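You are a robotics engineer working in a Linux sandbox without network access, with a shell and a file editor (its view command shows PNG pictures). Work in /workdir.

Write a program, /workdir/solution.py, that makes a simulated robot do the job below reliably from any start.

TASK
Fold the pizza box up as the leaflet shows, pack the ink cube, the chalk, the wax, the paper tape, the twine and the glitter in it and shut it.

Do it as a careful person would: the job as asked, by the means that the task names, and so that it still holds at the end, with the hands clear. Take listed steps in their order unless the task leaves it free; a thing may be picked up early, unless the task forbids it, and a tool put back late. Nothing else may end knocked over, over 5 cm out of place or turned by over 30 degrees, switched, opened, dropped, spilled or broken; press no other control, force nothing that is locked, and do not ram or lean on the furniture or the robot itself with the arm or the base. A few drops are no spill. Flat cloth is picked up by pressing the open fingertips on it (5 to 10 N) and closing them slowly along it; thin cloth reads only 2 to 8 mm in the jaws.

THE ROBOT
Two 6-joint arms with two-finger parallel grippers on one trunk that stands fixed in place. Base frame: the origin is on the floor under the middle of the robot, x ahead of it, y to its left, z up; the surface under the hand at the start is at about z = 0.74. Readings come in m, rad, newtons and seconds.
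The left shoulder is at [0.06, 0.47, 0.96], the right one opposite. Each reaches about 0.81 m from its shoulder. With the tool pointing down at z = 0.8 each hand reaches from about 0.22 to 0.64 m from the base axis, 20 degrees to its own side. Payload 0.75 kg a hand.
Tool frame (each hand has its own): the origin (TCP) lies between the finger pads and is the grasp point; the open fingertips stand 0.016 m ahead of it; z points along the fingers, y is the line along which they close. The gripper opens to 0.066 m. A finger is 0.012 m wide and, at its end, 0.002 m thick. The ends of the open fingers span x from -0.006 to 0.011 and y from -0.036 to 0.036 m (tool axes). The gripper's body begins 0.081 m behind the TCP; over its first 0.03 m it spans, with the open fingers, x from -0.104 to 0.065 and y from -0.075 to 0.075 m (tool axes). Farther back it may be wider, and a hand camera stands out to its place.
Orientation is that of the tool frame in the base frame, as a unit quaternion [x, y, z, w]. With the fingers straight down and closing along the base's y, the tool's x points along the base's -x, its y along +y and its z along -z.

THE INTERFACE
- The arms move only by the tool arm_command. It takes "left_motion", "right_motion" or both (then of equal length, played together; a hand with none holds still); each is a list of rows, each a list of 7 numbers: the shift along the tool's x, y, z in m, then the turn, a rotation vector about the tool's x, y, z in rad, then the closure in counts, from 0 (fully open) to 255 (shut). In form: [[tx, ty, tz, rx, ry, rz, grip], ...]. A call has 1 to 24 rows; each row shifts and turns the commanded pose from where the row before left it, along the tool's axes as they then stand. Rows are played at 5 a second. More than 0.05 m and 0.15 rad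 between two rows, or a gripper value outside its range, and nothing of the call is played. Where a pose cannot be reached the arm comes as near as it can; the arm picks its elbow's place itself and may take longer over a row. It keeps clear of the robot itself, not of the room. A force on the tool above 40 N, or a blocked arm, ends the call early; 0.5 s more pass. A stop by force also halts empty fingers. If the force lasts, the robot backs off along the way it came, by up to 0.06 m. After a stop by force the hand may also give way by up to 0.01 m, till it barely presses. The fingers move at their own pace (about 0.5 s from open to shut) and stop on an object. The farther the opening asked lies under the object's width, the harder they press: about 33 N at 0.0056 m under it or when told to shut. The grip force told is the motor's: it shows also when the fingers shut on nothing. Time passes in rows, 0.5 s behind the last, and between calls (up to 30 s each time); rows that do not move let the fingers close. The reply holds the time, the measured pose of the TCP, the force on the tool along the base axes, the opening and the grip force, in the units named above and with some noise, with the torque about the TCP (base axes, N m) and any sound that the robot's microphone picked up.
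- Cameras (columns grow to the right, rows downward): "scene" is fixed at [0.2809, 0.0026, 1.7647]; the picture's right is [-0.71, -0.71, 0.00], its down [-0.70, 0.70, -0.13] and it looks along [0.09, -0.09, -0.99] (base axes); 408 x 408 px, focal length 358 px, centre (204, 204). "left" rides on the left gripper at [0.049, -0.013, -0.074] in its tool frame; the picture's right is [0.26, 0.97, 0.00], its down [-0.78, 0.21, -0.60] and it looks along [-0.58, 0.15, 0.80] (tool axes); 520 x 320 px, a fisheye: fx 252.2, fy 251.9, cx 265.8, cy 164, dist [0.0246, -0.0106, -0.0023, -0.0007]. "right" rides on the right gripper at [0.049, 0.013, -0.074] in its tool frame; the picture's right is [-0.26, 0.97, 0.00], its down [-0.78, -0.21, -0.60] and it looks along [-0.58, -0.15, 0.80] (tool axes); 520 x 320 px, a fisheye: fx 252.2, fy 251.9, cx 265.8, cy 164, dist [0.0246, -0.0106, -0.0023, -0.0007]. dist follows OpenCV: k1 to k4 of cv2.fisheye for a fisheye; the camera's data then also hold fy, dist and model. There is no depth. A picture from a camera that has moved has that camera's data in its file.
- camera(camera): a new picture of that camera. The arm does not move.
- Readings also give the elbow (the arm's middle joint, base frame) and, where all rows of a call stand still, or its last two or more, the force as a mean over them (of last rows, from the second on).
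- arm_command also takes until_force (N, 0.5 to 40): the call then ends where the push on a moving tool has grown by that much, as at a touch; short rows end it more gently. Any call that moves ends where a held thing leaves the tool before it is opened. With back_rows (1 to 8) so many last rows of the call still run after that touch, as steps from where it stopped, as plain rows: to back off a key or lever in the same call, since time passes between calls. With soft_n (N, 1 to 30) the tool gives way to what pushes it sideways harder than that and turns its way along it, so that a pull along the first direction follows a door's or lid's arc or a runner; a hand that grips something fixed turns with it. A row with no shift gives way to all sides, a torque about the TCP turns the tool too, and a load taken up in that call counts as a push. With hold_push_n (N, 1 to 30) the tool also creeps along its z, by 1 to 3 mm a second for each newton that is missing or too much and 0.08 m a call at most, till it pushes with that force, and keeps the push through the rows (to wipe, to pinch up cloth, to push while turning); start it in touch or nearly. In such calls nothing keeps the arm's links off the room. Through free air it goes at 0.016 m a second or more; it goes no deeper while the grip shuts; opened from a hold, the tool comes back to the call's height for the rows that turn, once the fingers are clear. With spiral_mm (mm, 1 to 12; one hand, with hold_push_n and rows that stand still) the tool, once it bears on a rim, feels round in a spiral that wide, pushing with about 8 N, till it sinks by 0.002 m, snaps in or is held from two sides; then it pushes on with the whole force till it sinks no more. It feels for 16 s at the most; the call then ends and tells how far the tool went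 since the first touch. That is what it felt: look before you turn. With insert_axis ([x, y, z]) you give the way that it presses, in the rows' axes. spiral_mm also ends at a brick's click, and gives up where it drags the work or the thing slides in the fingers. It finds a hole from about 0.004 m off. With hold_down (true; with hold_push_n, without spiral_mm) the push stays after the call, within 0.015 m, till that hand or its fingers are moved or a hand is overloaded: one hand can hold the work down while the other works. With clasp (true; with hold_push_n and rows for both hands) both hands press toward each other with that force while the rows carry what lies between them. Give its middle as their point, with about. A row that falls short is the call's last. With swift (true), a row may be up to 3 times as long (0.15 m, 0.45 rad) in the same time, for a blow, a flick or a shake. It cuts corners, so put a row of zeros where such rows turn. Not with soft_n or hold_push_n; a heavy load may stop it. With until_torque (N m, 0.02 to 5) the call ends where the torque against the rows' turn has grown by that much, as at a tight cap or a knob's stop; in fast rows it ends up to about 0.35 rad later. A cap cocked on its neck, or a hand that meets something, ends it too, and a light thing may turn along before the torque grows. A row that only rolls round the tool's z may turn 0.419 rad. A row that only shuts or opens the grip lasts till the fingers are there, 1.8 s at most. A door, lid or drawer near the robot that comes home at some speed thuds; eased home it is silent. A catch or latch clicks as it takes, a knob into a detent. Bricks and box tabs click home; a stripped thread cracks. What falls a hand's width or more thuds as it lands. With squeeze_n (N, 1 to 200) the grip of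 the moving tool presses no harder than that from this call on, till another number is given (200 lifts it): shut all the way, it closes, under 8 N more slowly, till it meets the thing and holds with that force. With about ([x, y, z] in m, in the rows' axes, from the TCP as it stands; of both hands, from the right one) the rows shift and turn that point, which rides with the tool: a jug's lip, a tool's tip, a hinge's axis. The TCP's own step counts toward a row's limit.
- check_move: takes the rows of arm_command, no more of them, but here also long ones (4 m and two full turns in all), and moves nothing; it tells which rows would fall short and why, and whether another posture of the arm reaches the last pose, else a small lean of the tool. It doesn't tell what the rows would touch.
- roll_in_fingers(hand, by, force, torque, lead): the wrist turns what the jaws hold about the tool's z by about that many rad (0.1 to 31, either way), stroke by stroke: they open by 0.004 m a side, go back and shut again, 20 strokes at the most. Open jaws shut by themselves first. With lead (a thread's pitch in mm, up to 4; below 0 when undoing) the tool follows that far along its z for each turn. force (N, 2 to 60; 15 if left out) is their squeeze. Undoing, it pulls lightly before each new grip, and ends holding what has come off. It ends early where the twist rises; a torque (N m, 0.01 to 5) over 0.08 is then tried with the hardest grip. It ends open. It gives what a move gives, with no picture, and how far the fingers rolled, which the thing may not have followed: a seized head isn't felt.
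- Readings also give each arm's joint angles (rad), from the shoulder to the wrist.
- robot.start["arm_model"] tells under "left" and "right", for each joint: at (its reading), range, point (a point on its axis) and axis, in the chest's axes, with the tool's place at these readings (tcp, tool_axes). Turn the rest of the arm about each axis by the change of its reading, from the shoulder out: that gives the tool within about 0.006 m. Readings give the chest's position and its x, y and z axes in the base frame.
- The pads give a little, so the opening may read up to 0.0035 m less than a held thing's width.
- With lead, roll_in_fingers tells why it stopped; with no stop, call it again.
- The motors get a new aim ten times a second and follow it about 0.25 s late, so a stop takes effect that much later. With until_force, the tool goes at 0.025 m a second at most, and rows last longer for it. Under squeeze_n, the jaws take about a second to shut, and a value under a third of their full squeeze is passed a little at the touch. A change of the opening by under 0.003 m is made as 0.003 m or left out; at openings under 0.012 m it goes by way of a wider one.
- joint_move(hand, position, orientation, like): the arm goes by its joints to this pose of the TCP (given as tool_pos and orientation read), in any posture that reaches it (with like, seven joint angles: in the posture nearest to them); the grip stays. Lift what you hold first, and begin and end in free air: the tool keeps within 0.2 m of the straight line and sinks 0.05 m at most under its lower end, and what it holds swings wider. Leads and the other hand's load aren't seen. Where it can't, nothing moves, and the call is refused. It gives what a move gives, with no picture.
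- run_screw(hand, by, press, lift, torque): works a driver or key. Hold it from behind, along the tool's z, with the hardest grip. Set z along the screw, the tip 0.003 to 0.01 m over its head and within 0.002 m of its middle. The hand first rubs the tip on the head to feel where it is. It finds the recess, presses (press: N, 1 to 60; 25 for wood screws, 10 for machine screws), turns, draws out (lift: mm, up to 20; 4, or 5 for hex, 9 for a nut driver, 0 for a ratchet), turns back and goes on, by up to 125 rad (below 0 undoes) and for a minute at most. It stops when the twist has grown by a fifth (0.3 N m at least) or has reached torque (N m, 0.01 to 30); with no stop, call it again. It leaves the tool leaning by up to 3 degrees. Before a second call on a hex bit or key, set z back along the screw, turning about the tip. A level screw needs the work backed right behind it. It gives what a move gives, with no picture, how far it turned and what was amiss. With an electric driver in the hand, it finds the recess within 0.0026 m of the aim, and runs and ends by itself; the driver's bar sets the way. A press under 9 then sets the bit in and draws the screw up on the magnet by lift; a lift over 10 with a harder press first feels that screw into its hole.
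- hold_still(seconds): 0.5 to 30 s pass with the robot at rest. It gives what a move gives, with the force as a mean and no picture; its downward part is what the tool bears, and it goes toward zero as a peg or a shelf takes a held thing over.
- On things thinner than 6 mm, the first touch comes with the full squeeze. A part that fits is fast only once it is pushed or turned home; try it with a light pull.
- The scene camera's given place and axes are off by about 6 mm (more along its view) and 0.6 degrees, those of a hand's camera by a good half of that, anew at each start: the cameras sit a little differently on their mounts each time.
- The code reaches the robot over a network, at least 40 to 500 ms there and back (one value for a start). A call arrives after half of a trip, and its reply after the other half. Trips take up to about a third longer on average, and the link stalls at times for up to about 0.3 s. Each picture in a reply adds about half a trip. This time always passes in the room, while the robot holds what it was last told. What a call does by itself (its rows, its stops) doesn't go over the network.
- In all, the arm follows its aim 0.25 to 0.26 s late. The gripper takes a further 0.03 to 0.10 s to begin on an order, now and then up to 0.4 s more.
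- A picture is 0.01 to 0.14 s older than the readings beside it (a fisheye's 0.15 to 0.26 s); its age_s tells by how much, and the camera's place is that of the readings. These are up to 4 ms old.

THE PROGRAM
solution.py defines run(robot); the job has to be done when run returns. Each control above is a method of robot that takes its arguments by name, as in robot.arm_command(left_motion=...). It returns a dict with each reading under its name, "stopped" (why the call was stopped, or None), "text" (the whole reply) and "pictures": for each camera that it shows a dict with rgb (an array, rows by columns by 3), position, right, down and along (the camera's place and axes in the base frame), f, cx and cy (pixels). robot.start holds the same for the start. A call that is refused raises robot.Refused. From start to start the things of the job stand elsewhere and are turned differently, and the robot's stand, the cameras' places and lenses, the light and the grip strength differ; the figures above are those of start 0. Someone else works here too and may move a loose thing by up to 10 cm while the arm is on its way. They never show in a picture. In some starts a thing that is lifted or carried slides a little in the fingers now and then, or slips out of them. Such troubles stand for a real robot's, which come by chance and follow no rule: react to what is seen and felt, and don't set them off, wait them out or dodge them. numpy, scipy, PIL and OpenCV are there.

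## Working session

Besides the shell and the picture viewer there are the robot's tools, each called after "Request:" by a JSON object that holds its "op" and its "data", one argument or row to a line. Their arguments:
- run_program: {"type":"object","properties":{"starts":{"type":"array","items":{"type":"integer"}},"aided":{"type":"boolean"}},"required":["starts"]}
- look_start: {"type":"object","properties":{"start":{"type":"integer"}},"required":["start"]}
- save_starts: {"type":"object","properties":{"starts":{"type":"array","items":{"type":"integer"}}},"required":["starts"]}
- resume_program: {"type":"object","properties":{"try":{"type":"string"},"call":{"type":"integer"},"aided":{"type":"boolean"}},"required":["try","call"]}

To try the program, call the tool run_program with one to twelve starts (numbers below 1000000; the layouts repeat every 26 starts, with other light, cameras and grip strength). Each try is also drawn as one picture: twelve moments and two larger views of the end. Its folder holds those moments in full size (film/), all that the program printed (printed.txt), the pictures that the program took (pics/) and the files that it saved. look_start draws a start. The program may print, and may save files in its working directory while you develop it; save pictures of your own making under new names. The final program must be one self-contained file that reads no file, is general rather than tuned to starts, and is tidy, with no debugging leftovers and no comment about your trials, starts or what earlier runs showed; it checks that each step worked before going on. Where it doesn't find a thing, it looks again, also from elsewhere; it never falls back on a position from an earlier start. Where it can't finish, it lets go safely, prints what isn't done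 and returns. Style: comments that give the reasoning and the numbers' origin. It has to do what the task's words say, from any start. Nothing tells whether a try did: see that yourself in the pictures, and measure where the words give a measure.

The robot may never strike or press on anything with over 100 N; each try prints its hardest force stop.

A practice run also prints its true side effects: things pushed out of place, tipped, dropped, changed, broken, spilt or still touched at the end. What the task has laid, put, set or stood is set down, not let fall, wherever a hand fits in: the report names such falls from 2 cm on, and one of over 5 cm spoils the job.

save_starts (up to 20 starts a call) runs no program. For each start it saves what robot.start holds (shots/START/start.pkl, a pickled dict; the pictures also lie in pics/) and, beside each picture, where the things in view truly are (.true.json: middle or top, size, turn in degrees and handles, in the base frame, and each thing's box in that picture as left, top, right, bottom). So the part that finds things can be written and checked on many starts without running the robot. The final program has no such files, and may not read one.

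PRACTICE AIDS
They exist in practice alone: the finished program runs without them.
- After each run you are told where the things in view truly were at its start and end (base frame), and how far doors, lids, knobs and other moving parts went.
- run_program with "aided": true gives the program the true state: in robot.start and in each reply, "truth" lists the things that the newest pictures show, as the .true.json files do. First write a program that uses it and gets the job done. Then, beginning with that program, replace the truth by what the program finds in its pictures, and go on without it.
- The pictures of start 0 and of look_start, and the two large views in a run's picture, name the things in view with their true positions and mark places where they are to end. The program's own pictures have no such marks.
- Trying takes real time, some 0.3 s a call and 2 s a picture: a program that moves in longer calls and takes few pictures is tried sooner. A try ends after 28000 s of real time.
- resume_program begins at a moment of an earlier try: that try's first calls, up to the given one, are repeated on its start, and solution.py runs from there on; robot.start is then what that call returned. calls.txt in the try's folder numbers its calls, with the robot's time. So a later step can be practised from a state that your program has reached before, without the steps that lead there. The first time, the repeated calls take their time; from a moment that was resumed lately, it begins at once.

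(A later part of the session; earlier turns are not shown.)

Request:
{"op": "run_program", "data": {
  "starts": [0,1,3,4,6,7],
  "aided": true
}}

```text
start 0: the program ran to its end; ended at 832 s after 343 calls; force stops 4, the hardest at 40 N; side effects: none; picture: runs/077_start0/film.png
truly, at the start (base frame, m): pizza box middle [0.36, -0.014, 0.741], turned -94.0 degrees; ink cube middle [0.562, 0.249, 0.757], turned 103.0 degrees; pizza box inside top [0.361, -0.014, 0.743], turned -94.0 degrees; chalk middle [0.491, 0.226, 0.757], turned 108.0 degrees; wax middle [0.42, 0.203, 0.757], turned 113.0 degrees; paper tape middle [0.436, -0.245, 0.757], turned 116.0 degrees; twine middle [0.372, -0.283, 0.757], turned 121.0 degrees; glitter middle [0.307, -0.321, 0.757], turned 126.0 degrees; pizza box right side middle [0.353, -0.12, 0.741], turned to 0.0 degrees (shut 90.0, open 0.0); pizza box right back ear middle [0.441, -0.125, 0.741], turned to 0.0 degrees (shut 90.0, open 0.0); second narrow board middle [0.372, -0.283, 0.744], turned 121.0 degrees; pizza box right front ear middle [0.263, -0.114, 0.741], turned to 0.0 degrees (shut 90.0, open 0.0); pizza box right lid wing middle [0.528, -0.121, 0.741], turned to 0.0 degrees (shut 90.0, open 0.0); pizza box back wall middle [0.448, -0.02, 0.741], turned to -0.0 degrees (shut 90.0, open 0.0); pizza box left side middle [0.366, 0.092, 0.741], turned to 0.0 degrees (shut 90.0, open 0.0); pizza box left front ear middle [0.277, 0.097, 0.741], turned to 0.0 degrees (shut 90.0, open 0.0)
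truly, at the end (base frame, m): pizza box middle [0.392, 0.029, 0.742], turned -127.0 degrees; ink cube middle [0.562, 0.249, 0.757], turned 103.0 degrees; pizza box inside top [0.394, 0.028, 0.743], turned -127.0 degrees; chalk middle [0.491, 0.226, 0.757], turned 108.0 degrees; wax middle [0.42, 0.203, 0.757], turned 113.0 degrees; paper tape middle [0.436, -0.245, 0.757], turned 116.0 degrees; twine middle [0.372, -0.283, 0.757], turned 121.0 degrees; glitter middle [0.307, -0.321, 0.757], turned 126.0 degrees; second narrow board middle [0.372, -0.283, 0.744], turned 121.0 degrees; first narrow board middle [0.491, 0.226, 0.744], turned 108.0 degrees; pizza box left front ear middle [0.377, 0.121, 0.763], turned to 85.6 degrees (shut 90.0, open 0.0)
truly, parts that move: pizza box right side turns from 90 (shut) to 0 (open) degrees: 0 at the start, 0 to 146 on the way, 83.6 at the end; pizza box right back ear turns from 90 (shut) to 0 (open) degrees: 0 at the start, -27.9 to 150.8 on the way, 84.7 at the end; pizza box right front ear turns from 90 (shut) to 0 (open) degrees: 0 at the start, -27.9 to 150.4 on the way, 85.2 at the end; pizza box right lid wing turns from 90 (shut) to 0 (open) degrees: 0 at the start, 0 to 0 on the way, 0 at the end; pizza box back wall turns from 90 (shut) to 0 (open) degrees: -0 at the start, -0.1 to 0.2 on the way, -0 at the end; pizza box left side turns from 90 (shut) to 0 (open) degrees: 0 at the start, 0 to 147.3 on the way, 84.1 at the end; pizza box left front ear turns from 90 (shut) to 0 (open) degrees: 0 at the start, -31.1 to 151.3 on the way, 85.6 at the end; pizza box front wall turns from 90 (shut) to 0 (open) degrees: -0 at the start, -0 to 91.8 on the way, 52.9 at the end
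roll the front wall over and lock it: not as it should be yet
roll the front wall over and lock it: stopped in row 4 (left hand): the force on the tool passed its limit at 40 N (the readings are from after the stop)
roll the front wall over and lock it: stopped in row 5 (left hand): the force on the tool passed its limit at 40 N (the readings are from after the stop)
roll the front wall over and lock it: stopped in row 4 (left hand): the force on the tool passed its limit at 40 N (the readings are from after the stop)
roll the front wall over and lock it: stopped in row 5 (left hand): the force on the tool passed its limit at 40 N (the readings are from after the stop)
Not done: roll the front wall over and lock it; fold the right wing up; fold the left wing up; fold the lid's flap up; raise the back wall; make room for the lid; pack the ink cube; pack the chalk; pack the wax; pack the paper tape; pack the twine; pack the glitter; shut the lid

start 1: the program ran to its end; ended at 1042 s after 404 calls; force stops 2, the hardest at 40 N; side effects: none; picture: runs/077_start1/film.png
truly, at the start (base frame, m): pizza box middle [0.375, 0.051, 0.741], turned -72.0 degrees; ink cube middle [0.593, 0.293, 0.757], turned 79.0 degrees; pizza box inside top [0.377, 0.051, 0.743], turned -72.0 degrees; chalk middle [0.518, 0.301, 0.757], turned 84.0 degrees; wax middle [0.443, 0.309, 0.757], turned 89.0 degrees; paper tape middle [0.57, -0.145, 0.757], turned 166.0 degrees; twine middle [0.558, -0.219, 0.757], turned 171.0 degrees; glitter middle [0.546, -0.293, 0.757], turned 176.0 degrees; pizza box right front ear middle [0.324, -0.078, 0.741], turned to 0.0 degrees (shut 90.0, open 0.0); pizza box left side middle [0.342, 0.152, 0.741], turned to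 0.0 degrees (shut 90.0, open 0.0); pizza box left back ear middle [0.426, 0.179, 0.741], turned to 0.0 degrees (shut 90.0, open 0.0); pizza box right side middle [0.409, -0.05, 0.741], turned to 0.0 degrees (shut 90.0, open 0.0); pizza box left front ear middle [0.257, 0.123, 0.741], turned to 0.0 degrees (shut 90.0, open 0.0); pizza box front wall middle [0.291, 0.023, 0.741], turned to -0.0 degrees (shut 90.0, open 0.0); pizza box left lid wing middle [0.511, 0.198, 0.741], turned to 0.0 degrees (shut 90.0, open 0.0); pizza box wall top middle [0.269, 0.016, 0.741], turned to -0.0 degrees (shut 90.0, open 0.0)
truly, at the end (base frame, m): pizza box middle [0.483, 0.079, 0.741], turned -86.0 degrees; ink cube middle [0.593, 0.293, 0.757], turned 79.0 degrees; pizza box inside top [0.485, 0.079, 0.743], turned -86.0 degrees; chalk middle [0.518, 0.301, 0.757], turned 84.0 degrees; wax middle [0.443, 0.309, 0.757], turned 89.0 degrees; paper tape middle [0.568, -0.15, 0.757], turned 167.0 degrees; twine middle [0.557, -0.224, 0.757], turned 172.0 degrees; glitter middle [0.546, -0.298, 0.757], turned 177.0 degrees; first narrow board middle [0.518, 0.301, 0.744], turned 84.0 degrees; pizza box left front ear middle [0.411, 0.139, 0.764], turned to 85.2 degrees (shut 90.0, open 0.0); pizza box left side middle [0.477, 0.168, 0.761], turned to 82.4 degrees (shut 90.0, open 0.0); second narrow board middle [0.557, -0.224, 0.744], turned 172.0 degrees
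truly, parts that move: pizza box right front ear turns from 90 (shut) to 0 (open) degrees: 0 at the start, -25.9 to 151.9 on the way, 86.7 at the end; pizza box left side turns from 90 (shut) to 0 (open) degrees: 0 at the start, 0 to 146.5 on the way, 82.4 at the end; pizza box left back ear turns from 90 (shut) to 0 (open) degrees: 0 at the start, -27.9 to 151.3 on the way, 84.9 at the end; pizza box right side turns from 90 (shut) to 0 (open) degrees: 0 at the start, 0 to 145.3 on the way, 84 at the end; pizza box left front ear turns from 90 (shut) to 0 (open) degrees: 0 at the start, -27.9 to 150.5 on the way, 85.2 at the end; pizza box front wall turns from 90 (shut) to 0 (open) degrees: -0 at the start, -0 to 93.5 on the way, 54 at the end; pizza box left lid wing turns from 90 (shut) to 0 (open) degrees: 0 at the start, 0 to 0 on the way, -0 at the end; pizza box wall top turns from 90 (shut) to 0 (open) degrees: -0 at the start, -0 to 91.2 on the way, 43.4 at the end
raise the front wall: not as it should be yet
roll the front wall over and lock it: not as it should be yet
roll the front wall over and lock it: stopped in row 6 (right hand): the held thing left the tool
roll the front wall over and lock it: the inner wall has caught on the ears
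roll the front wall over and lock it: stopped in row 2 (right hand): the force on the tool passed its limit at 40 N (the readings are from after the stop)
roll the front wall over and lock it: the inner wall has caught on the ears
Not done: roll the front wall over and lock it; fold the left wing up; fold the right wing up; fold the lid's flap up; raise the back wall; make room for the lid; pack the ink cube; pack the chalk; pack the wax; pack the paper tape; pack the twine; pack the glitter; shut the lid

start 3: the program ran to its end; ended at 1003 s after 419 calls; force stops 0; side effects: none; picture: runs/077_start3/film.png
truly, at the start (base frame, m): pizza box middle [0.345, -0.082, 0.741], turned -96.0 degrees; ink cube middle [0.398, 0.275, 0.757], turned -148.0 degrees; pizza box inside top [0.347, -0.082, 0.743], turned -96.0 degrees; chalk middle [0.444, 0.215, 0.757], turned -143.0 degrees; wax middle [0.49, 0.155, 0.757], turned -138.0 degrees; paper tape middle [0.49, -0.285, 0.757], turned 105.0 degrees; twine middle [0.42, -0.311, 0.757], turned 110.0 degrees; glitter middle [0.349, -0.337, 0.757], turned 115.0 degrees; second narrow board middle [0.42, -0.311, 0.744], turned 110.0 degrees; pizza box right lid wing middle [0.509, -0.195, 0.741], turned to 0.0 degrees (shut 90.0, open 0.0); pizza box right back ear middle [0.422, -0.196, 0.741], turned to 0.0 degrees (shut 90.0, open 0.0); pizza box right side middle [0.334, -0.187, 0.741], turned to 0.0 degrees (shut 90.0, open 0.0); pizza box left front ear middle [0.266, 0.033, 0.741], turned to 0.0 degrees (shut 90.0, open 0.0); pizza box lid middle [0.516, -0.099, 0.741], turned to 0.0 degrees (shut 90.0, open 0.0); pizza box back wall middle [0.433, -0.091, 0.741], turned to -0.0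 degrees (shut 90.0, open 0.0); pizza box left side middle [0.356, 0.024, 0.741], turned to 0.0 degrees (shut 90.0, open 0.0)
truly, at the end (base frame, m): pizza box middle [0.411, 0.044, 0.741], turned -127.0 degrees; ink cube middle [0.399, 0.276, 0.757], turned -146.0 degrees; pizza box inside top [0.412, 0.043, 0.743], turned -127.0 degrees; chalk middle [0.446, 0.218, 0.757], turned -141.0 degrees; wax middle [0.474, 0.184, 0.757], turned -136.0 degrees; paper tape middle [0.49, -0.285, 0.757], turned 105.0 degrees; twine middle [0.42, -0.311, 0.757], turned 110.0 degrees; glitter middle [0.349, -0.337, 0.757], turned 115.0 degrees; second narrow board middle [0.42, -0.311, 0.744], turned 110.0 degrees; first narrow board middle [0.446, 0.218, 0.744], turned -141.0 degrees; pizza box wall top middle [0.337, 0.099, 0.776], turned to 46.6 degrees (shut 90.0, open 0.0); pizza box inner wall middle [0.35, 0.09, 0.791], turned to 42.1 degrees (shut 90.0, open 0.0)
truly, parts that move: pizza box right lid wing turns from 90 (shut) to 0 (open) degrees: 0 at the start, 0 to 0.2 on the way, 0.1 at the end; pizza box right back ear turns from 90 (shut) to 0 (open) degrees: 0 at the start, -28 to 150.9 on the way, 84.3 at the end; pizza box right side turns from 90 (shut) to 0 (open) degrees: 0 at the start, 0 to 146.6 on the way, 83.2 at the end; pizza box left front ear turns from 90 (shut) to 0 (open) degrees: 0 at the start, -30.2 to 151.3 on the way, 85.2 at the end; pizza box lid turns from 90 (shut) to 0 (open) degrees: 0 at the start, -0.5 to 0.1 on the way, -0.4 at the end; pizza box back wall turns from 90 (shut) to 0 (open) degrees: -0 at the start, -0.3 to 0.6 on the way, 0.2 at the end; pizza box left side turns from 90 (shut) to 0 (open) degrees: 0 at the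 start, 0 to 147.1 on the way, 83.2 at the end; pizza box lid flap turns from 90 (shut) to 0 (open) degrees: 0 at the start, 0 to 0 on the way, 0 at the end
raise the front wall: not as it should be yet
roll the front wall over and lock it: not as it should be yet
roll the front wall over and lock it: the inner wall has caught on the ears
roll the front wall over and lock it: not as it should be yet
roll the front wall over and lock it: the inner wall has caught on the ears
roll the front wall over and lock it: the inner wall has caught on the ears
Not done: roll the front wall over and lock it; fold the right wing up; fold the left wing up; fold the lid's flap up; raise the back wall; make room for the lid; pack the ink cube; pack the chalk; pack the wax; pack the paper tape; pack the twine; pack the glitter; shut the lid

start 4: the program ran to its end; ended at 371 s after 162 calls; force stops 1, the hardest at 40 N; side effects: none; picture: runs/077_start4/film.png
truly, at the start (base frame, m): pizza box middle [0.375, 0.039, 0.741], turned -100.0 degrees; ink cube middle [0.542, 0.255, 0.757], turned 54.0 degrees; pizza box inside top [0.377, 0.038, 0.743], turned -100.0 degrees; chalk middle [0.477, 0.293, 0.757], turned 59.0 degrees; wax middle [0.413, 0.331, 0.757], turned 64.0 degrees; paper tape middle [0.396, -0.166, 0.757], turned -111.0 degrees; twine middle [0.468, -0.187, 0.757], turned -106.0 degrees; glitter middle [0.54, -0.207, 0.757], turned -101.0 degrees; pizza box left side middle [0.393, 0.143, 0.741], turned to 0.0 degrees (shut 90.0, open 0.0); pizza box left front ear middle [0.305, 0.158, 0.741], turned to 0.0 degrees (shut 90.0, open 0.0); pizza box left back ear middle [0.48, 0.128, 0.741], turned to 0.0 degrees (shut 90.0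, open 0.0); pizza box right side middle [0.357, -0.066, 0.741], turned to 0.0 degrees (shut 90.0, open 0.0); pizza box right front ear middle [0.269, -0.05, 0.741], turned to 0.0 degrees (shut 90.0, open 0.0); pizza box front wall middle [0.288, 0.054, 0.741], turned to -0.0 degrees (shut 90.0, open 0.0); first narrow board middle [0.477, 0.293, 0.744], turned 59.0 degrees; pizza box wall top middle [0.265, 0.058, 0.741], turned to -0.0 degrees (shut 90.0, open 0.0)
truly, at the end (base frame, m): pizza box middle [0.363, 0.07, 0.741], turned -105.0 degrees; ink cube middle [0.542, 0.255, 0.757], turned 54.0 degrees; pizza box inside top [0.365, 0.07, 0.743], turned -105.0 degrees; chalk middle [0.477, 0.293, 0.757], turned 59.0 degrees; wax middle [0.413, 0.331, 0.757], turned 64.0 degrees; paper tape middle [0.396, -0.166, 0.757], turned -111.0 degrees; twine middle [0.468, -0.187, 0.757], turned -106.0 degrees; glitter middle [0.54, -0.207, 0.757], turned -101.0 degrees; first narrow board middle [0.477, 0.293, 0.744], turned 59.0 degrees; pizza box left front ear middle [0.303, 0.195, 0.742], turned to 0.4 degrees (shut 90.0, open 0.0); pizza box left side middle [0.39, 0.173, 0.742], turned to 0.3 degrees (shut 90.0, open 0.0); second narrow board middle [0.468, -0.187, 0.744], turned -106.0 degrees
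truly, parts that move: pizza box left side turns from 90 (shut) to 0 (open) degrees: 0 at the start, 0 to 0.3 on the way, 0.3 at the end; pizza box left front ear turns from 90 (shut) to 0 (open) degrees: 0 at the start, 0 to 0.4 on the way, 0.4 at the end; pizza box left back ear turns from 90 (shut) to 0 (open) degrees: 0 at the start, 0 to 0.1 on the way, 0.1 at the end; pizza box right side turns from 90 (shut) to 0 (open) degrees: 0 at the start, 0 to 13.5 on the way, 1.1 at the end; pizza box right front ear turns from 90 (shut) to 0 (open) degrees: 0 at the start, 0 to 0.3 on the way, 0.3 at the end; pizza box front wall turns from 90 (shut) to 0 (open) degrees: -0 at the start, -0 to 0.3 on the way, 0.3 at the end; pizza box wall top turns from 90 (shut) to 0 (open) degrees: -0 at the start, -0 to -0 on the way, -0 at the end; pizza box right back ear turns from 90 (shut) to 0 (open) degrees: 0 at the start, 0 to 0.1 on the way, 0.1 at the end
fold the right side up: its edge slipped off the finger
fold the right side up: its edge slipped off the finger
fold the right side up: its edge slipped off the finger
fold the right side up: its edge slipped off the finger
fold the right side up: stopped in row 15 (left hand): the force on the tool passed its limit at 40 N (the readings are from after the stop)
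Not done: fold the right side up; fold the left side up; fold the right front ear in; fold the right back ear in; fold the left front ear in; fold the left back ear in; raise the front wall; roll the front wall over and lock it; fold the right wing up; fold the left wing up; fold the lid's flap up; raise the back wall; make room for the lid; pack the ink cube; pack the chalk; pack the wax; pack the paper tape; pack the twine; pack the glitter; shut the lid

start 6: the program ran to its end; ended at 1070 s after 462 calls; force stops 0; side effects: none; picture: runs/077_start6/film.png
truly, at the start (base frame, m): pizza box middle [0.305, -0.106, 0.741], turned -68.0 degrees; ink cube middle [0.332, 0.176, 0.757], turned -70.0 degrees; pizza box inside top [0.307, -0.105, 0.743], turned -68.0 degrees; chalk middle [0.399, 0.207, 0.757], turned -65.0 degrees; wax middle [0.467, 0.239, 0.757], turned -60.0 degrees; paper tape middle [0.475, -0.417, 0.757], turned -29.0 degrees; twine middle [0.506, -0.349, 0.757], turned -24.0 degrees; glitter middle [0.536, -0.28, 0.757], turned -19.0 degrees; pizza box left back ear middle [0.346, 0.025, 0.741], turned to 0.0 degrees (shut 90.0, open 0.0); pizza box left lid wing middle [0.43, 0.05, 0.741], turned to 0.0 degrees (shut 90.0, open 0.0); pizza box left side middle [0.265, -0.008, 0.741], turned to 0.0 degrees (shut 90.0, open 0.0); pizza box back wall middle [0.387, -0.072, 0.741], turned to -0.0 degrees (shut 90.0, open 0.0); pizza box lid middle [0.464, -0.041, 0.741], turned to 0.0 degrees (shut 90.0, open 0.0); pizza box right side middle [0.345, -0.204, 0.741], turned to 0.0 degrees (shut 90.0, open 0.0); first narrow board middle [0.399, 0.207, 0.744], turned -65.0 degrees; pizza box right back ear middle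 [0.427, -0.17, 0.741], turned to 0.0 degrees (shut 90.0, open 0.0)
truly, at the end (base frame, m): pizza box middle [0.297, 0.0, 0.742], turned -72.0 degrees; ink cube middle [0.332, 0.176, 0.757], turned -70.0 degrees; pizza box inside top [0.299, 0.0, 0.743], turned -72.0 degrees; chalk middle [0.399, 0.207, 0.757], turned -65.0 degrees; wax middle [0.467, 0.239, 0.757], turned -60.0 degrees; paper tape middle [0.475, -0.417, 0.757], turned -29.0 degrees; twine middle [0.506, -0.349, 0.757], turned -24.0 degrees; glitter middle [0.536, -0.28, 0.757], turned -19.0 degrees; second narrow board middle [0.506, -0.349, 0.744], turned -24.0 degrees; first narrow board middle [0.399, 0.207, 0.744], turned -65.0 degrees; yellow gift box middle [0.57, 0.718, 0.774], turned -81.0 degrees
truly, parts that move: pizza box left back ear turns from 90 (shut) to 0 (open) degrees: 0 at the start, -26.7 to 150.5 on the way, 84.5 at the end; pizza box left lid wing turns from 90 (shut) to 0 (open) degrees: 0 at the start, 0 to 166.1 on the way, 93.8 at the end; pizza box left side turns from 90 (shut) to 0 (open) degrees: 0 at the start, 0 to 145.6 on the way, 88.4 at the end; pizza box back wall turns from 90 (shut) to 0 (open) degrees: -0 at the start, -0.4 to 0.3 on the way, -0 at the end; pizza box lid turns from 90 (shut) to 0 (open) degrees: 0 at the start, -0.1 to 0.2 on the way, -0 at the end; pizza box right side turns from 90 (shut) to 0 (open) degrees: 0 at the start, 0 to 147.6 on the way, 88.4 at the end; pizza box right back ear turns from 90 (shut) to 0 (open) degrees: 0 at the start, -31.9 to 150.5 on the way, 84.3 at the end; pizza box right front ear turns from 90 (shut) to 0 (open) degrees: 0 at the start, -31.9 to 149.7 on the way, 89.5 at the end
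fold the lid's flap up: stopped in row 15 (left hand): the arm was blocked (hand on something outside)
fold the lid's flap up: stopped in row 15 (left hand): the arm was blocked (hand on something outside)
fold the lid's flap up: stopped in row 15 (left hand): the arm was blocked (hand on something outside)
fold the lid's flap up: stopped in row 15 (left hand): the arm was blocked (hand on something outside)
fold the lid's flap up: stopped in row 15 (left hand): the arm was blocked (hand on something outside)
Not done: fold the lid's flap up; raise the back wall; make room for the lid; pack the ink cube; pack the chalk; pack the wax; pack the paper tape; pack the twine; pack the glitter; shut the lid

start 7: the program ran to its end; ended at 1037 s after 446 calls; force stops 1, the hardest at 40 N; side effects: none; picture: runs/077_start7/film.png
truly, at the start (base frame, m): pizza box middle [0.312, -0.066, 0.741], turned -53.0 degrees; ink cube middle [0.336, 0.292, 0.757], turned 167.0 degrees; pizza box inside top [0.313, -0.065, 0.743], turned -53.0 degrees; chalk middle [0.326, 0.217, 0.757], turned 172.0 degrees; wax middle [0.316, 0.143, 0.757], turned 177.0 degrees; paper tape middle [0.32, -0.401, 0.757], turned -37.0 degrees; twine middle [0.36, -0.337, 0.757], turned -32.0 degrees; glitter middle [0.4, -0.274, 0.757], turned -27.0 degrees; pizza box right side middle [0.376, -0.151, 0.741], turned to 0.0 degrees (shut 90.0, open 0.0); pizza box right front ear middle [0.304, -0.204, 0.741], turned to 0.0 degrees (shut 90.0, open 0.0); second narrow board middle [0.36, -0.337, 0.744], turned -32.0 degrees; pizza box right back ear middle [0.446, -0.098, 0.741], turned to 0.0 degrees (shut 90.0, open 0.0); pizza box front wall middle [0.241,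 -0.119, 0.741], turned to -0.0 degrees (shut 90.0, open 0.0); pizza box wall top middle [0.223, -0.133, 0.741], turned to -0.0 degrees (shut 90.0, open 0.0); pizza box inner wall middle [0.205, -0.146, 0.741], turned to 0.0 degrees (shut 90.0, open 0.0); pizza box back wall middle [0.383, -0.012, 0.741], turned to -0.0 degrees (shut 90.0, open 0.0)
truly, at the end (base frame, m): pizza box middle [0.423, -0.1, 0.742], turned -87.0 degrees; ink cube middle [0.336, 0.292, 0.757], turned 167.0 degrees; pizza box inside top [0.425, -0.1, 0.743], turned -87.0 degrees; chalk middle [0.326, 0.217, 0.757], turned 172.0 degrees; wax middle [0.316, 0.143, 0.757], turned 177.0 degrees; paper tape middle [0.32, -0.401, 0.757], turned -37.0 degrees; twine middle [0.36, -0.337, 0.757], turned -32.0 degrees; glitter middle [0.4, -0.274, 0.757], turned -27.0 degrees; second narrow board middle [0.36, -0.337, 0.744], turned -32.0 degrees; first narrow board middle [0.326, 0.217, 0.744], turned 172.0 degrees; pizza box right front ear middle [0.354, -0.17, 0.764], turned to 73.3 degrees (shut 90.0, open 0.0); pizza box right side middle [0.427, -0.189, 0.761], turned to 82.3 degrees (shut 90.0, open 0.0); pizza box inner wall middle [0.311, -0.105, 0.775], turned to 26.2 degrees (shut 90.0, open 0.0); pizza box right back ear middle [0.494, -0.164, 0.764], turned to 85.4 degrees (shut 90.0, open 0.0)
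truly, parts that move: pizza box right side turns from 90 (shut) to 0 (open) degrees: 0 at the start, 0 to 143.4 on the way, 82.3 at the end; pizza box right front ear turns from 90 (shut) to 0 (open) degrees: 0 at the start, -20.7 to 149.5 on the way, 73.3 at the end; pizza box right back ear turns from 90 (shut) to 0 (open) degrees: 0 at the start, -20.7 to 152.5 on the way, 85.4 at the end; pizza box front wall turns from 90 (shut) to 0 (open) degrees: -0 at the start, -0.1 to 91.3 on the way, 13.4 at the end; pizza box wall top turns from 90 (shut) to 0 (open) degrees: -0 at the start, -0 to 97.9 on the way, 45.4 at the end; pizza box inner wall turns from 90 (shut) to 0 (open) degrees: 0 at the start, -2.1 to 60 on the way, 26.2 at the end; pizza box back wall turns from 90 (shut) to 0 (open) degrees: -0 at the start, -0.5 to 0.3 on the way, -0.1 at the end; pizza box left back ear turns from 90 (shut) to 0 (open) degrees: 0 at the start, -27.9 to 150.5 on the way, 84.4 at the end
fold the left side up: stopped in row 16 (left hand): the force on the tool passed its limit at 40 N (the readings are from after the stop)
raise the front wall: not as it should be yet
roll the front wall over and lock it: not as it should be yet
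roll the front wall over and lock it: not as it should be yet
roll the front wall over and lock it: not as it should be yet
roll the front wall over and lock it: the front is not to be made out
roll the front wall over and lock it: the front is not to be made out
Not done: roll the front wall over and lock it; fold the left wing up; fold the right wing up; fold the lid's flap up; raise the back wall; make room for the lid; pack the ink cube; pack the chalk; pack the wax; pack the paper tape; pack the twine; pack the glitter; shut the lid
```

```bash
cd /workdir && grep -v "^      " runs/077_start0/log.txt | cut -c1-230
```

```text
== [0] t=0 cpu=1 find the box and the things
[3] watch: MOVED [363. -16.  -4.] [ 2.5 -1.6  0.3]
[4] survey [362. -14.  -4.] 0.99 [1.9 0.2 0.3] boards 2 leaflet [[618.0, -304.0], [733.0, 193.0]] ink c:0.77/3 chalk:0.71/4 wax:0.65/3 paper:0.58/3 twine:0.78/2 glitt:0.79/2 5.7s
[6] look l  True 0.91 err [-6.7 -3.   0.5]  0.4s
[8] look l  True 0.81 err [-6.1 -3.4  0.4]  0.3s
[11] look l  True 0.81 err [-7.  -3.6  0.5]  0.3s
[13] look l  True 0.83 err [-7.  -3.5  0.5]  0.3s
[16] look r  True 0.93 err [-6.  -2.5  0.5]  0.3s
[18] look r  True 0.95 err [-5.8 -2.5  0.5]  0.3s
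[21] look r  True 0.85 err [-5.8 -2.2  0.5]  0.3s
[23] look r  True 0.81 err [-5.6 -2.1  0.5]  0.3s
[26] survey [354. -16.  -3.] 0.98 [-5.6 -2.1  0.5] boards 2 leaflet [[615.0, -291.0], [726.0, 190.0]] ink c:0.76/6 chalk:0.70/4 wax:0.64/6 paper:0.54/4 twine:0.78/5 glitt:0.79/7 6.2s
== [26] t=66 cpu=17 fold the right side up
[26] plan side- right 0.60 st=0 sw=0 flip=1 up= end=147 [354. -16.  -3.] [array([-0., 28.,  4.])] 0.8s
[28] look l  True 0.97 err [-6.  -2.1  0.6]  0.2s
[34] look r  True 0.73 err [-5.8 -1.9  0.6]  0.2s
[45] lifted 23 s-=8
[46] look r  True 0.76 err [-5.6 -2.   0.5] s-=8/7 0.2s
[54] look r ['side-'] True 0.78 err [-5.3 -1.2 -0.2] s-=83/83 fe-=-11/-11 be-=-11/-6 0.6s
== [54] t=130 cpu=20 fold the left side up
[55] plan side+ left 1.49 st=0 sw=0 flip=1 up= end=147 [354. -12.  -3.] [array([-0., -8.,  6.])] 4.2s
[60] look r  True 0.63 err [-5.7 -1.8 -0.3] s-=83/83 fe-=-11/-11 be-=-11/-10 0.1s
[65] look l  True 0.98 err [-5.2 -2.3 -0.4] s-=83/83 fe-=-11/-11 be-=-11/-10 0.3s
[77] lifted 24 s+=8 s-=83 fe-=-11 be-=-11
[78] look l  True 0.96 err [-4.2 -2.8 -0.1] s+=8/7 s-=83/83 fe-=-11/-11 be-=-11/-10 0.3s
[86] look l ['side+'] True 0.95 err [-6.  -2.6 -0.1] s+=84/84 fe+=-13/-6 be+=-13/-12 s-=83/83 fe-=-11/-11 be-=-11/-10 0.3s
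== [86] t=202 cpu=26 fold the right front ear in
[87] plan front ear- right 0.84 st=0 sw=0 flip=-1 up=78 end=151 [352. -14.  -3.] [array([25.,  5.,  4.])] 0.6s
[91] look l  True 0.89 err [-5.8 -2.6 -0.1] s+=84/84 fe+=-13/-6 be+=-13/-12 s-=83/83 0.2s
[97] look r  True 0.98 err [-5.9 -1.  -0.1] s+=84/84 be+=-13/-12 s-=83/83 fe-=-11/-11 be-=-11/-10 0.2s
[103] look r ['front ear-'] True 0.92 err [-5.5 -0.3  0. ] s+=84/84 be+=-13/-12 s-=83/83 fe-=85/85 be-=-11/-10 0.6s
== [103] t=251 cpu=28 fold the right back ear in
[104] plan back ear- right 0.83 st=0 sw=0 flip=1 up=70 end=151 [353. -13.  -3.] [array([-25.,   5.,   4.])] 0.6s
[108] look l  True 0.97 err [-4.6 -1.2  0. ] s+=84/84 fe+=-13/-13 s-=83/83 fe-=85/85 0.2s
[113] look r  True 0.93 err [-6.  -0.3 -0. ] s+=84/84 fe+=-13/-13 s-=83/83 fe-=85/85 be-=-11/-10 0.2s
[119] look r ['back ear-'] True 0.94 err [-5.3 -0.7  0.7] s+=84/84 fe+=-13/-13 s-=84/84 fe-=85/85 be-=85/85 0.6s
== [119] t=292 cpu=30 fold the left front ear in
[120] plan front ear+ left 0.80 st=0 sw=0 flip=1 up=78 end=151 [353. -15.  -3.] [array([25., -5.,  4.])] 0.4s
[124] look r  True 0.99 err [-4.6 -1.9  0.6] s+=84/84 s-=84/84 fe-=85/85 be-=85/85 0.2s
[130] look l  True 0.97 err [-5.  -2.6  0.4] s+=84/84 fe+=-13/-13 be+=-13/-12 s-=84/84 fe-=85/85 0.2s
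[136] look l ['front ear+'] True 0.88 err [-5.4 -2.2  0.2] s+=84/85 fe+=86/86 s-=84/84 fe-=85/85 be-=85/85 0.6s
== [136] t=342 cpu=32 fold the left back ear in
[137] plan back ear+ left 1.09 st=0 sw=0 flip=-1 up=70 end=151 [353. -13.  -4.] [array([ -0., -35.,   4.])] 0.6s
[142] look r  True 0.93 err [-5.5 -2.1  0.2] fe+=86/86 s-=84/83 fe-=85/85 be-=85/85 0.2s
[147] look l  True 0.92 err [-5.2 -3.3  0.1] be+=-13/-13 s-=84/84 fe-=85/85 be-=85/85 0.2s
[154] look l ['back ear+'] True 0.92 err [-4.7 -2.5  0.2] s+=84/84 fe+=86/86 be+=86/86 s-=84/83 fe-=85/85 be-=85/85 0.6s
== [154] t=392 cpu=34 raise the front wall
[155] slide [352. -10.  -3.] by [ 30.  30. -32.]
[160] look l  True 1.00 err [-4.8 -1.8  0.3] s+=84/85 fe+=86/86 be+=86/86 fe-=85/85 be-=85/85 0.3s
[166] look l  True 0.99 err [-4.  -3.   0.3] s+=83/84 fe+=86/86 be+=86/86 fe-=85/85 0.3s
[166] plan front left 1.31 st=0 sw=0 flip=1 up= end=88 [386.  18. -35.] [array([46., -0.,  5.])] 16.1s
[169] look r  True 0.78 err [-3.8 -2.4  0.3] s+=83/85 be+=86/86 s-=84/83 fe-=85/85 be-=85/85 0.2s
[174] look l  True 0.87 err [-3.8 -2.2  0.3] fe+=86/86 be+=86/86 s-=84/83 fe-=85/85 be-=85/85 0.2s
[184] lifted 28 front=4 fe+=86 be+=86 s-=83 fe-=85 be-=85
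[185] look l  True 0.87 err [-3.7 -2.1  0.2] front=4/3 top=1/2 fe+=86/86 be+=86/86 s-=83/83 fe-=85/85 be-=85/85 0.2s
[195] look l ['front', 'top', 'inner'] True 0.74 err [-3.3 -2.5  0.1] front=48/48 top=23/24 inner=5/2 s+=83/85 fe+=86/86 be+=86/86 s-=83/83 be-=85/85 0.8s
== [195] t=499 cpu=53 roll the front wall over and lock it
[196] plan front left 0.71 st=55 sw=25 flip=1 up= end=90 [387.  19. -35.] [array([35., 30.,  5.]), array([-44., -17.,  42.])] 1.1s
[199] look r  True 0.82 err [-2.9 -2.   0.1] front=47/47 s+=83/85 fe+=86/86 be+=86/86 s-=83/83 fe-=85/85 be-=85/85 0.2s
[204] look l  True 0.94 err [-3.6 -1.8  0. ] front=47/47 top=23/24 inner=5/3 s+=83/84 fe+=86/86 be+=86/86 s-=83/83 be-=85/85 0.2s
[229] look l ['front', 'top', 'inner'] True 0.97 err [-3.7 -3.4  0.4] front=52/52 top=58/65 inner=33/24 s+=84/84 fe+=86/86 be+=86/86 s-=84/83 fe-=85/85 be-=85/85 1.1s
PRINT roll the front wall over and lock it: not as it should be yet
[229] WITHDRAW 
[237] survey [382.  31. -35.] 0.97 [-4.6 -1.1  0.4] boards 2 leaflet [[614.0, -293.0], [726.0, 191.0]] ink c:0.77/5 chalk:0.71/4 wax:0.64/5 paper:0.58/4 twine:0.78/6 glitt:0.79/7 5.1s
[239] look l ['front', 'top', 'inner'] True 0.97 err [-4.7 -1.5  0.4] front=52/53 top=58/27 inner=33/69 s+=84/85 fe+=86/86 be+=86/86 s-=84/82 fe-=85/85 1.8s
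[239] plan front left 1.06 st=55 sw=25 flip=1 up= end=90 [382.  30. -35.] [array([10.,  0.,  5.]), array([-47., -11.,  42.])] 0.8s
[242] look r  True 0.65 err [-4.2 -1.5  0.4] front=52/53 top=58/29 inner=33/68 be+=86/87 s-=84/82 fe-=85/85 be-=85/85 0.2s
[247] look l  True 0.96 err [-4.  -1.6  0.4] top=58/29 inner=33/68 s+=84/85 fe+=86/86 be+=86/87 s-=84/82 be-=85/85 0.2s
   !! call 254 arm_command stopped: stopped in row 4 (left hand): the force on the tool passed its limit at 40 N (the readings are from after the stop); the commanded pose is now the mea
PRINT roll the front wall over and lock it: stopped in row 4 (left hand): the force on the tool passed its limit at 40 N (the readings are from after the stop)
[254] WITHDRAW 
[264] survey [384.  30. -35.] 0.98 [-4.3 -1.2  0.2] boards 2 leaflet [[613.0, -301.0], [727.0, 191.0]] ink c:0.79/6 chalk:0.71/4 wax:0.64/5 paper:0.56/4 twine:0.78/6 glitt:0.79/6 4.9s
[266] look l ['front', 'top', 'inner'] True 0.97 err [-4.4 -1.3  0.2] front=52/53 top=58/27 inner=30/69 s+=84/85 fe+=86/86 be+=86/87 s-=84/82 fe-=85/85 1.3s
[266] plan front left 0.96 st=55 sw=25 flip=1 up= end=90 [384.  30. -35.] [array([10.,  0.,  5.]), array([-47., -11.,  42.])] 0.6s
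[269] look r  True 0.64 err [-4.5 -1.2  0.2] front=52/53 top=58/29 inner=30/68 be+=86/87 s-=84/81 fe-=85/85 be-=85/86 0.2s
[274] look l  True 0.98 err [-4.3 -2.4  0.2] front=52/53 inner=30/68 s+=84/85 fe+=86/87 be+=86/87 s-=84/81 be-=85/86 0.2s
   !! call 281 arm_command stopped: stopped in row 5 (left hand): the force on the tool passed its limit at 40 N (the readings are from after the stop); the commanded pose is now the mea
PRINT roll the front wall over and lock it: stopped in row 5 (left hand): the force on the tool passed its limit at 40 N (the readings are from after the stop)
[281] WITHDRAW 
[291] survey [384.  29. -35.] 0.97 [-3.8 -1.6 -0. ] boards 2 leaflet [[612.0, -304.0], [727.0, 191.0]] ink c:0.78/5 chalk:0.70/4 wax:0.66/5 paper:0.57/4 twine:0.78/5 glitt:0.79/7 4.4s
[293] look l ['front', 'top', 'inner'] True 0.98 err [-4.  -1.7  0. ] front=53/53 top=58/27 inner=30/69 s+=84/85 fe+=86/87 be+=86/87 s-=84/82 fe-=85/85 1.7s
[293] plan front left 0.96 st=55 sw=25 flip=1 up= end=90 [384.  29. -35.] [array([10.,  0.,  5.]), array([-47., -11.,  42.])] 0.8s
[296] look r  True 0.67 err [-4.1 -1.6 -0. ] front=53/53 top=58/29 inner=30/69 be+=86/87 s-=84/82 fe-=85/85 be-=85/87 0.2s
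[301] look l  True 0.95 err [-3.9 -1.7 -0. ] top=58/29 inner=30/69 s+=84/85 fe+=86/87 be+=86/87 s-=84/82 be-=85/87 0.2s
   !! call 308 arm_command stopped: stopped in row 4 (left hand): the force on the tool passed its limit at 40 N (the readings are from after the stop); the commanded pose is now the mea
PRINT roll the front wall over and lock it: stopped in row 4 (left hand): the force on the tool passed its limit at 40 N (the readings are from after the stop)
[308] WITHDRAW 
[318] survey [388.  27. -37.] 0.98 [-4.4 -1.8 -0.6] boards 2 leaflet [[614.0, -294.0], [726.0, 191.0]] ink c:0.77/6 chalk:0.71/5 wax:0.65/5 paper:0.58/5 twine:0.79/6 glitt:0.79/7 4.8s
[320] look l ['front', 'top', 'inner'] True 0.97 err [-4.7 -1.9 -0.6] front=53/54 top=54/29 inner=33/61 s+=81/82 fe+=86/87 be+=86/86 s-=82/81 fe-=85/86 1.8s
[320] plan front left 0.69 st=55 sw=25 flip=1 up= end=90 [387.  27. -37.] [array([10.,  0.,  5.]), array([-45., -12.,  42.])] 1.1s
[323] look r  True 0.79 err [-4.8 -1.9 -0.6] front=53/54 top=54/29 inner=33/58 be+=86/86 s-=82/80 fe-=85/86 be-=85/88 0.2s
[328] look l  True 0.94 err [-4.8 -1.9  0.4] front=53/54 top=54/29 inner=33/58 s+=81/81 be+=86/86 s-=82/80 be-=85/88 0.2s
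   !! call 335 arm_command stopped: stopped in row 5 (left hand): the force on the tool passed its limit at 40 N (the readings are from after the stop); the commanded pose is now the mea
PRINT roll the front wall over and lock it: stopped in row 5 (left hand): the force on the tool passed its limit at 40 N (the readings are from after the stop)
[335] WITHDRAW 
PRINT Not done: roll the front wall over and lock it; fold the right wing up; fold the left wing up; fold the lid's flap up; raise the back wall; make room for the lid; pack the ink cube; pack the chalk; pack the wax; pack the pap
END 343 832.0 89.023643113
```

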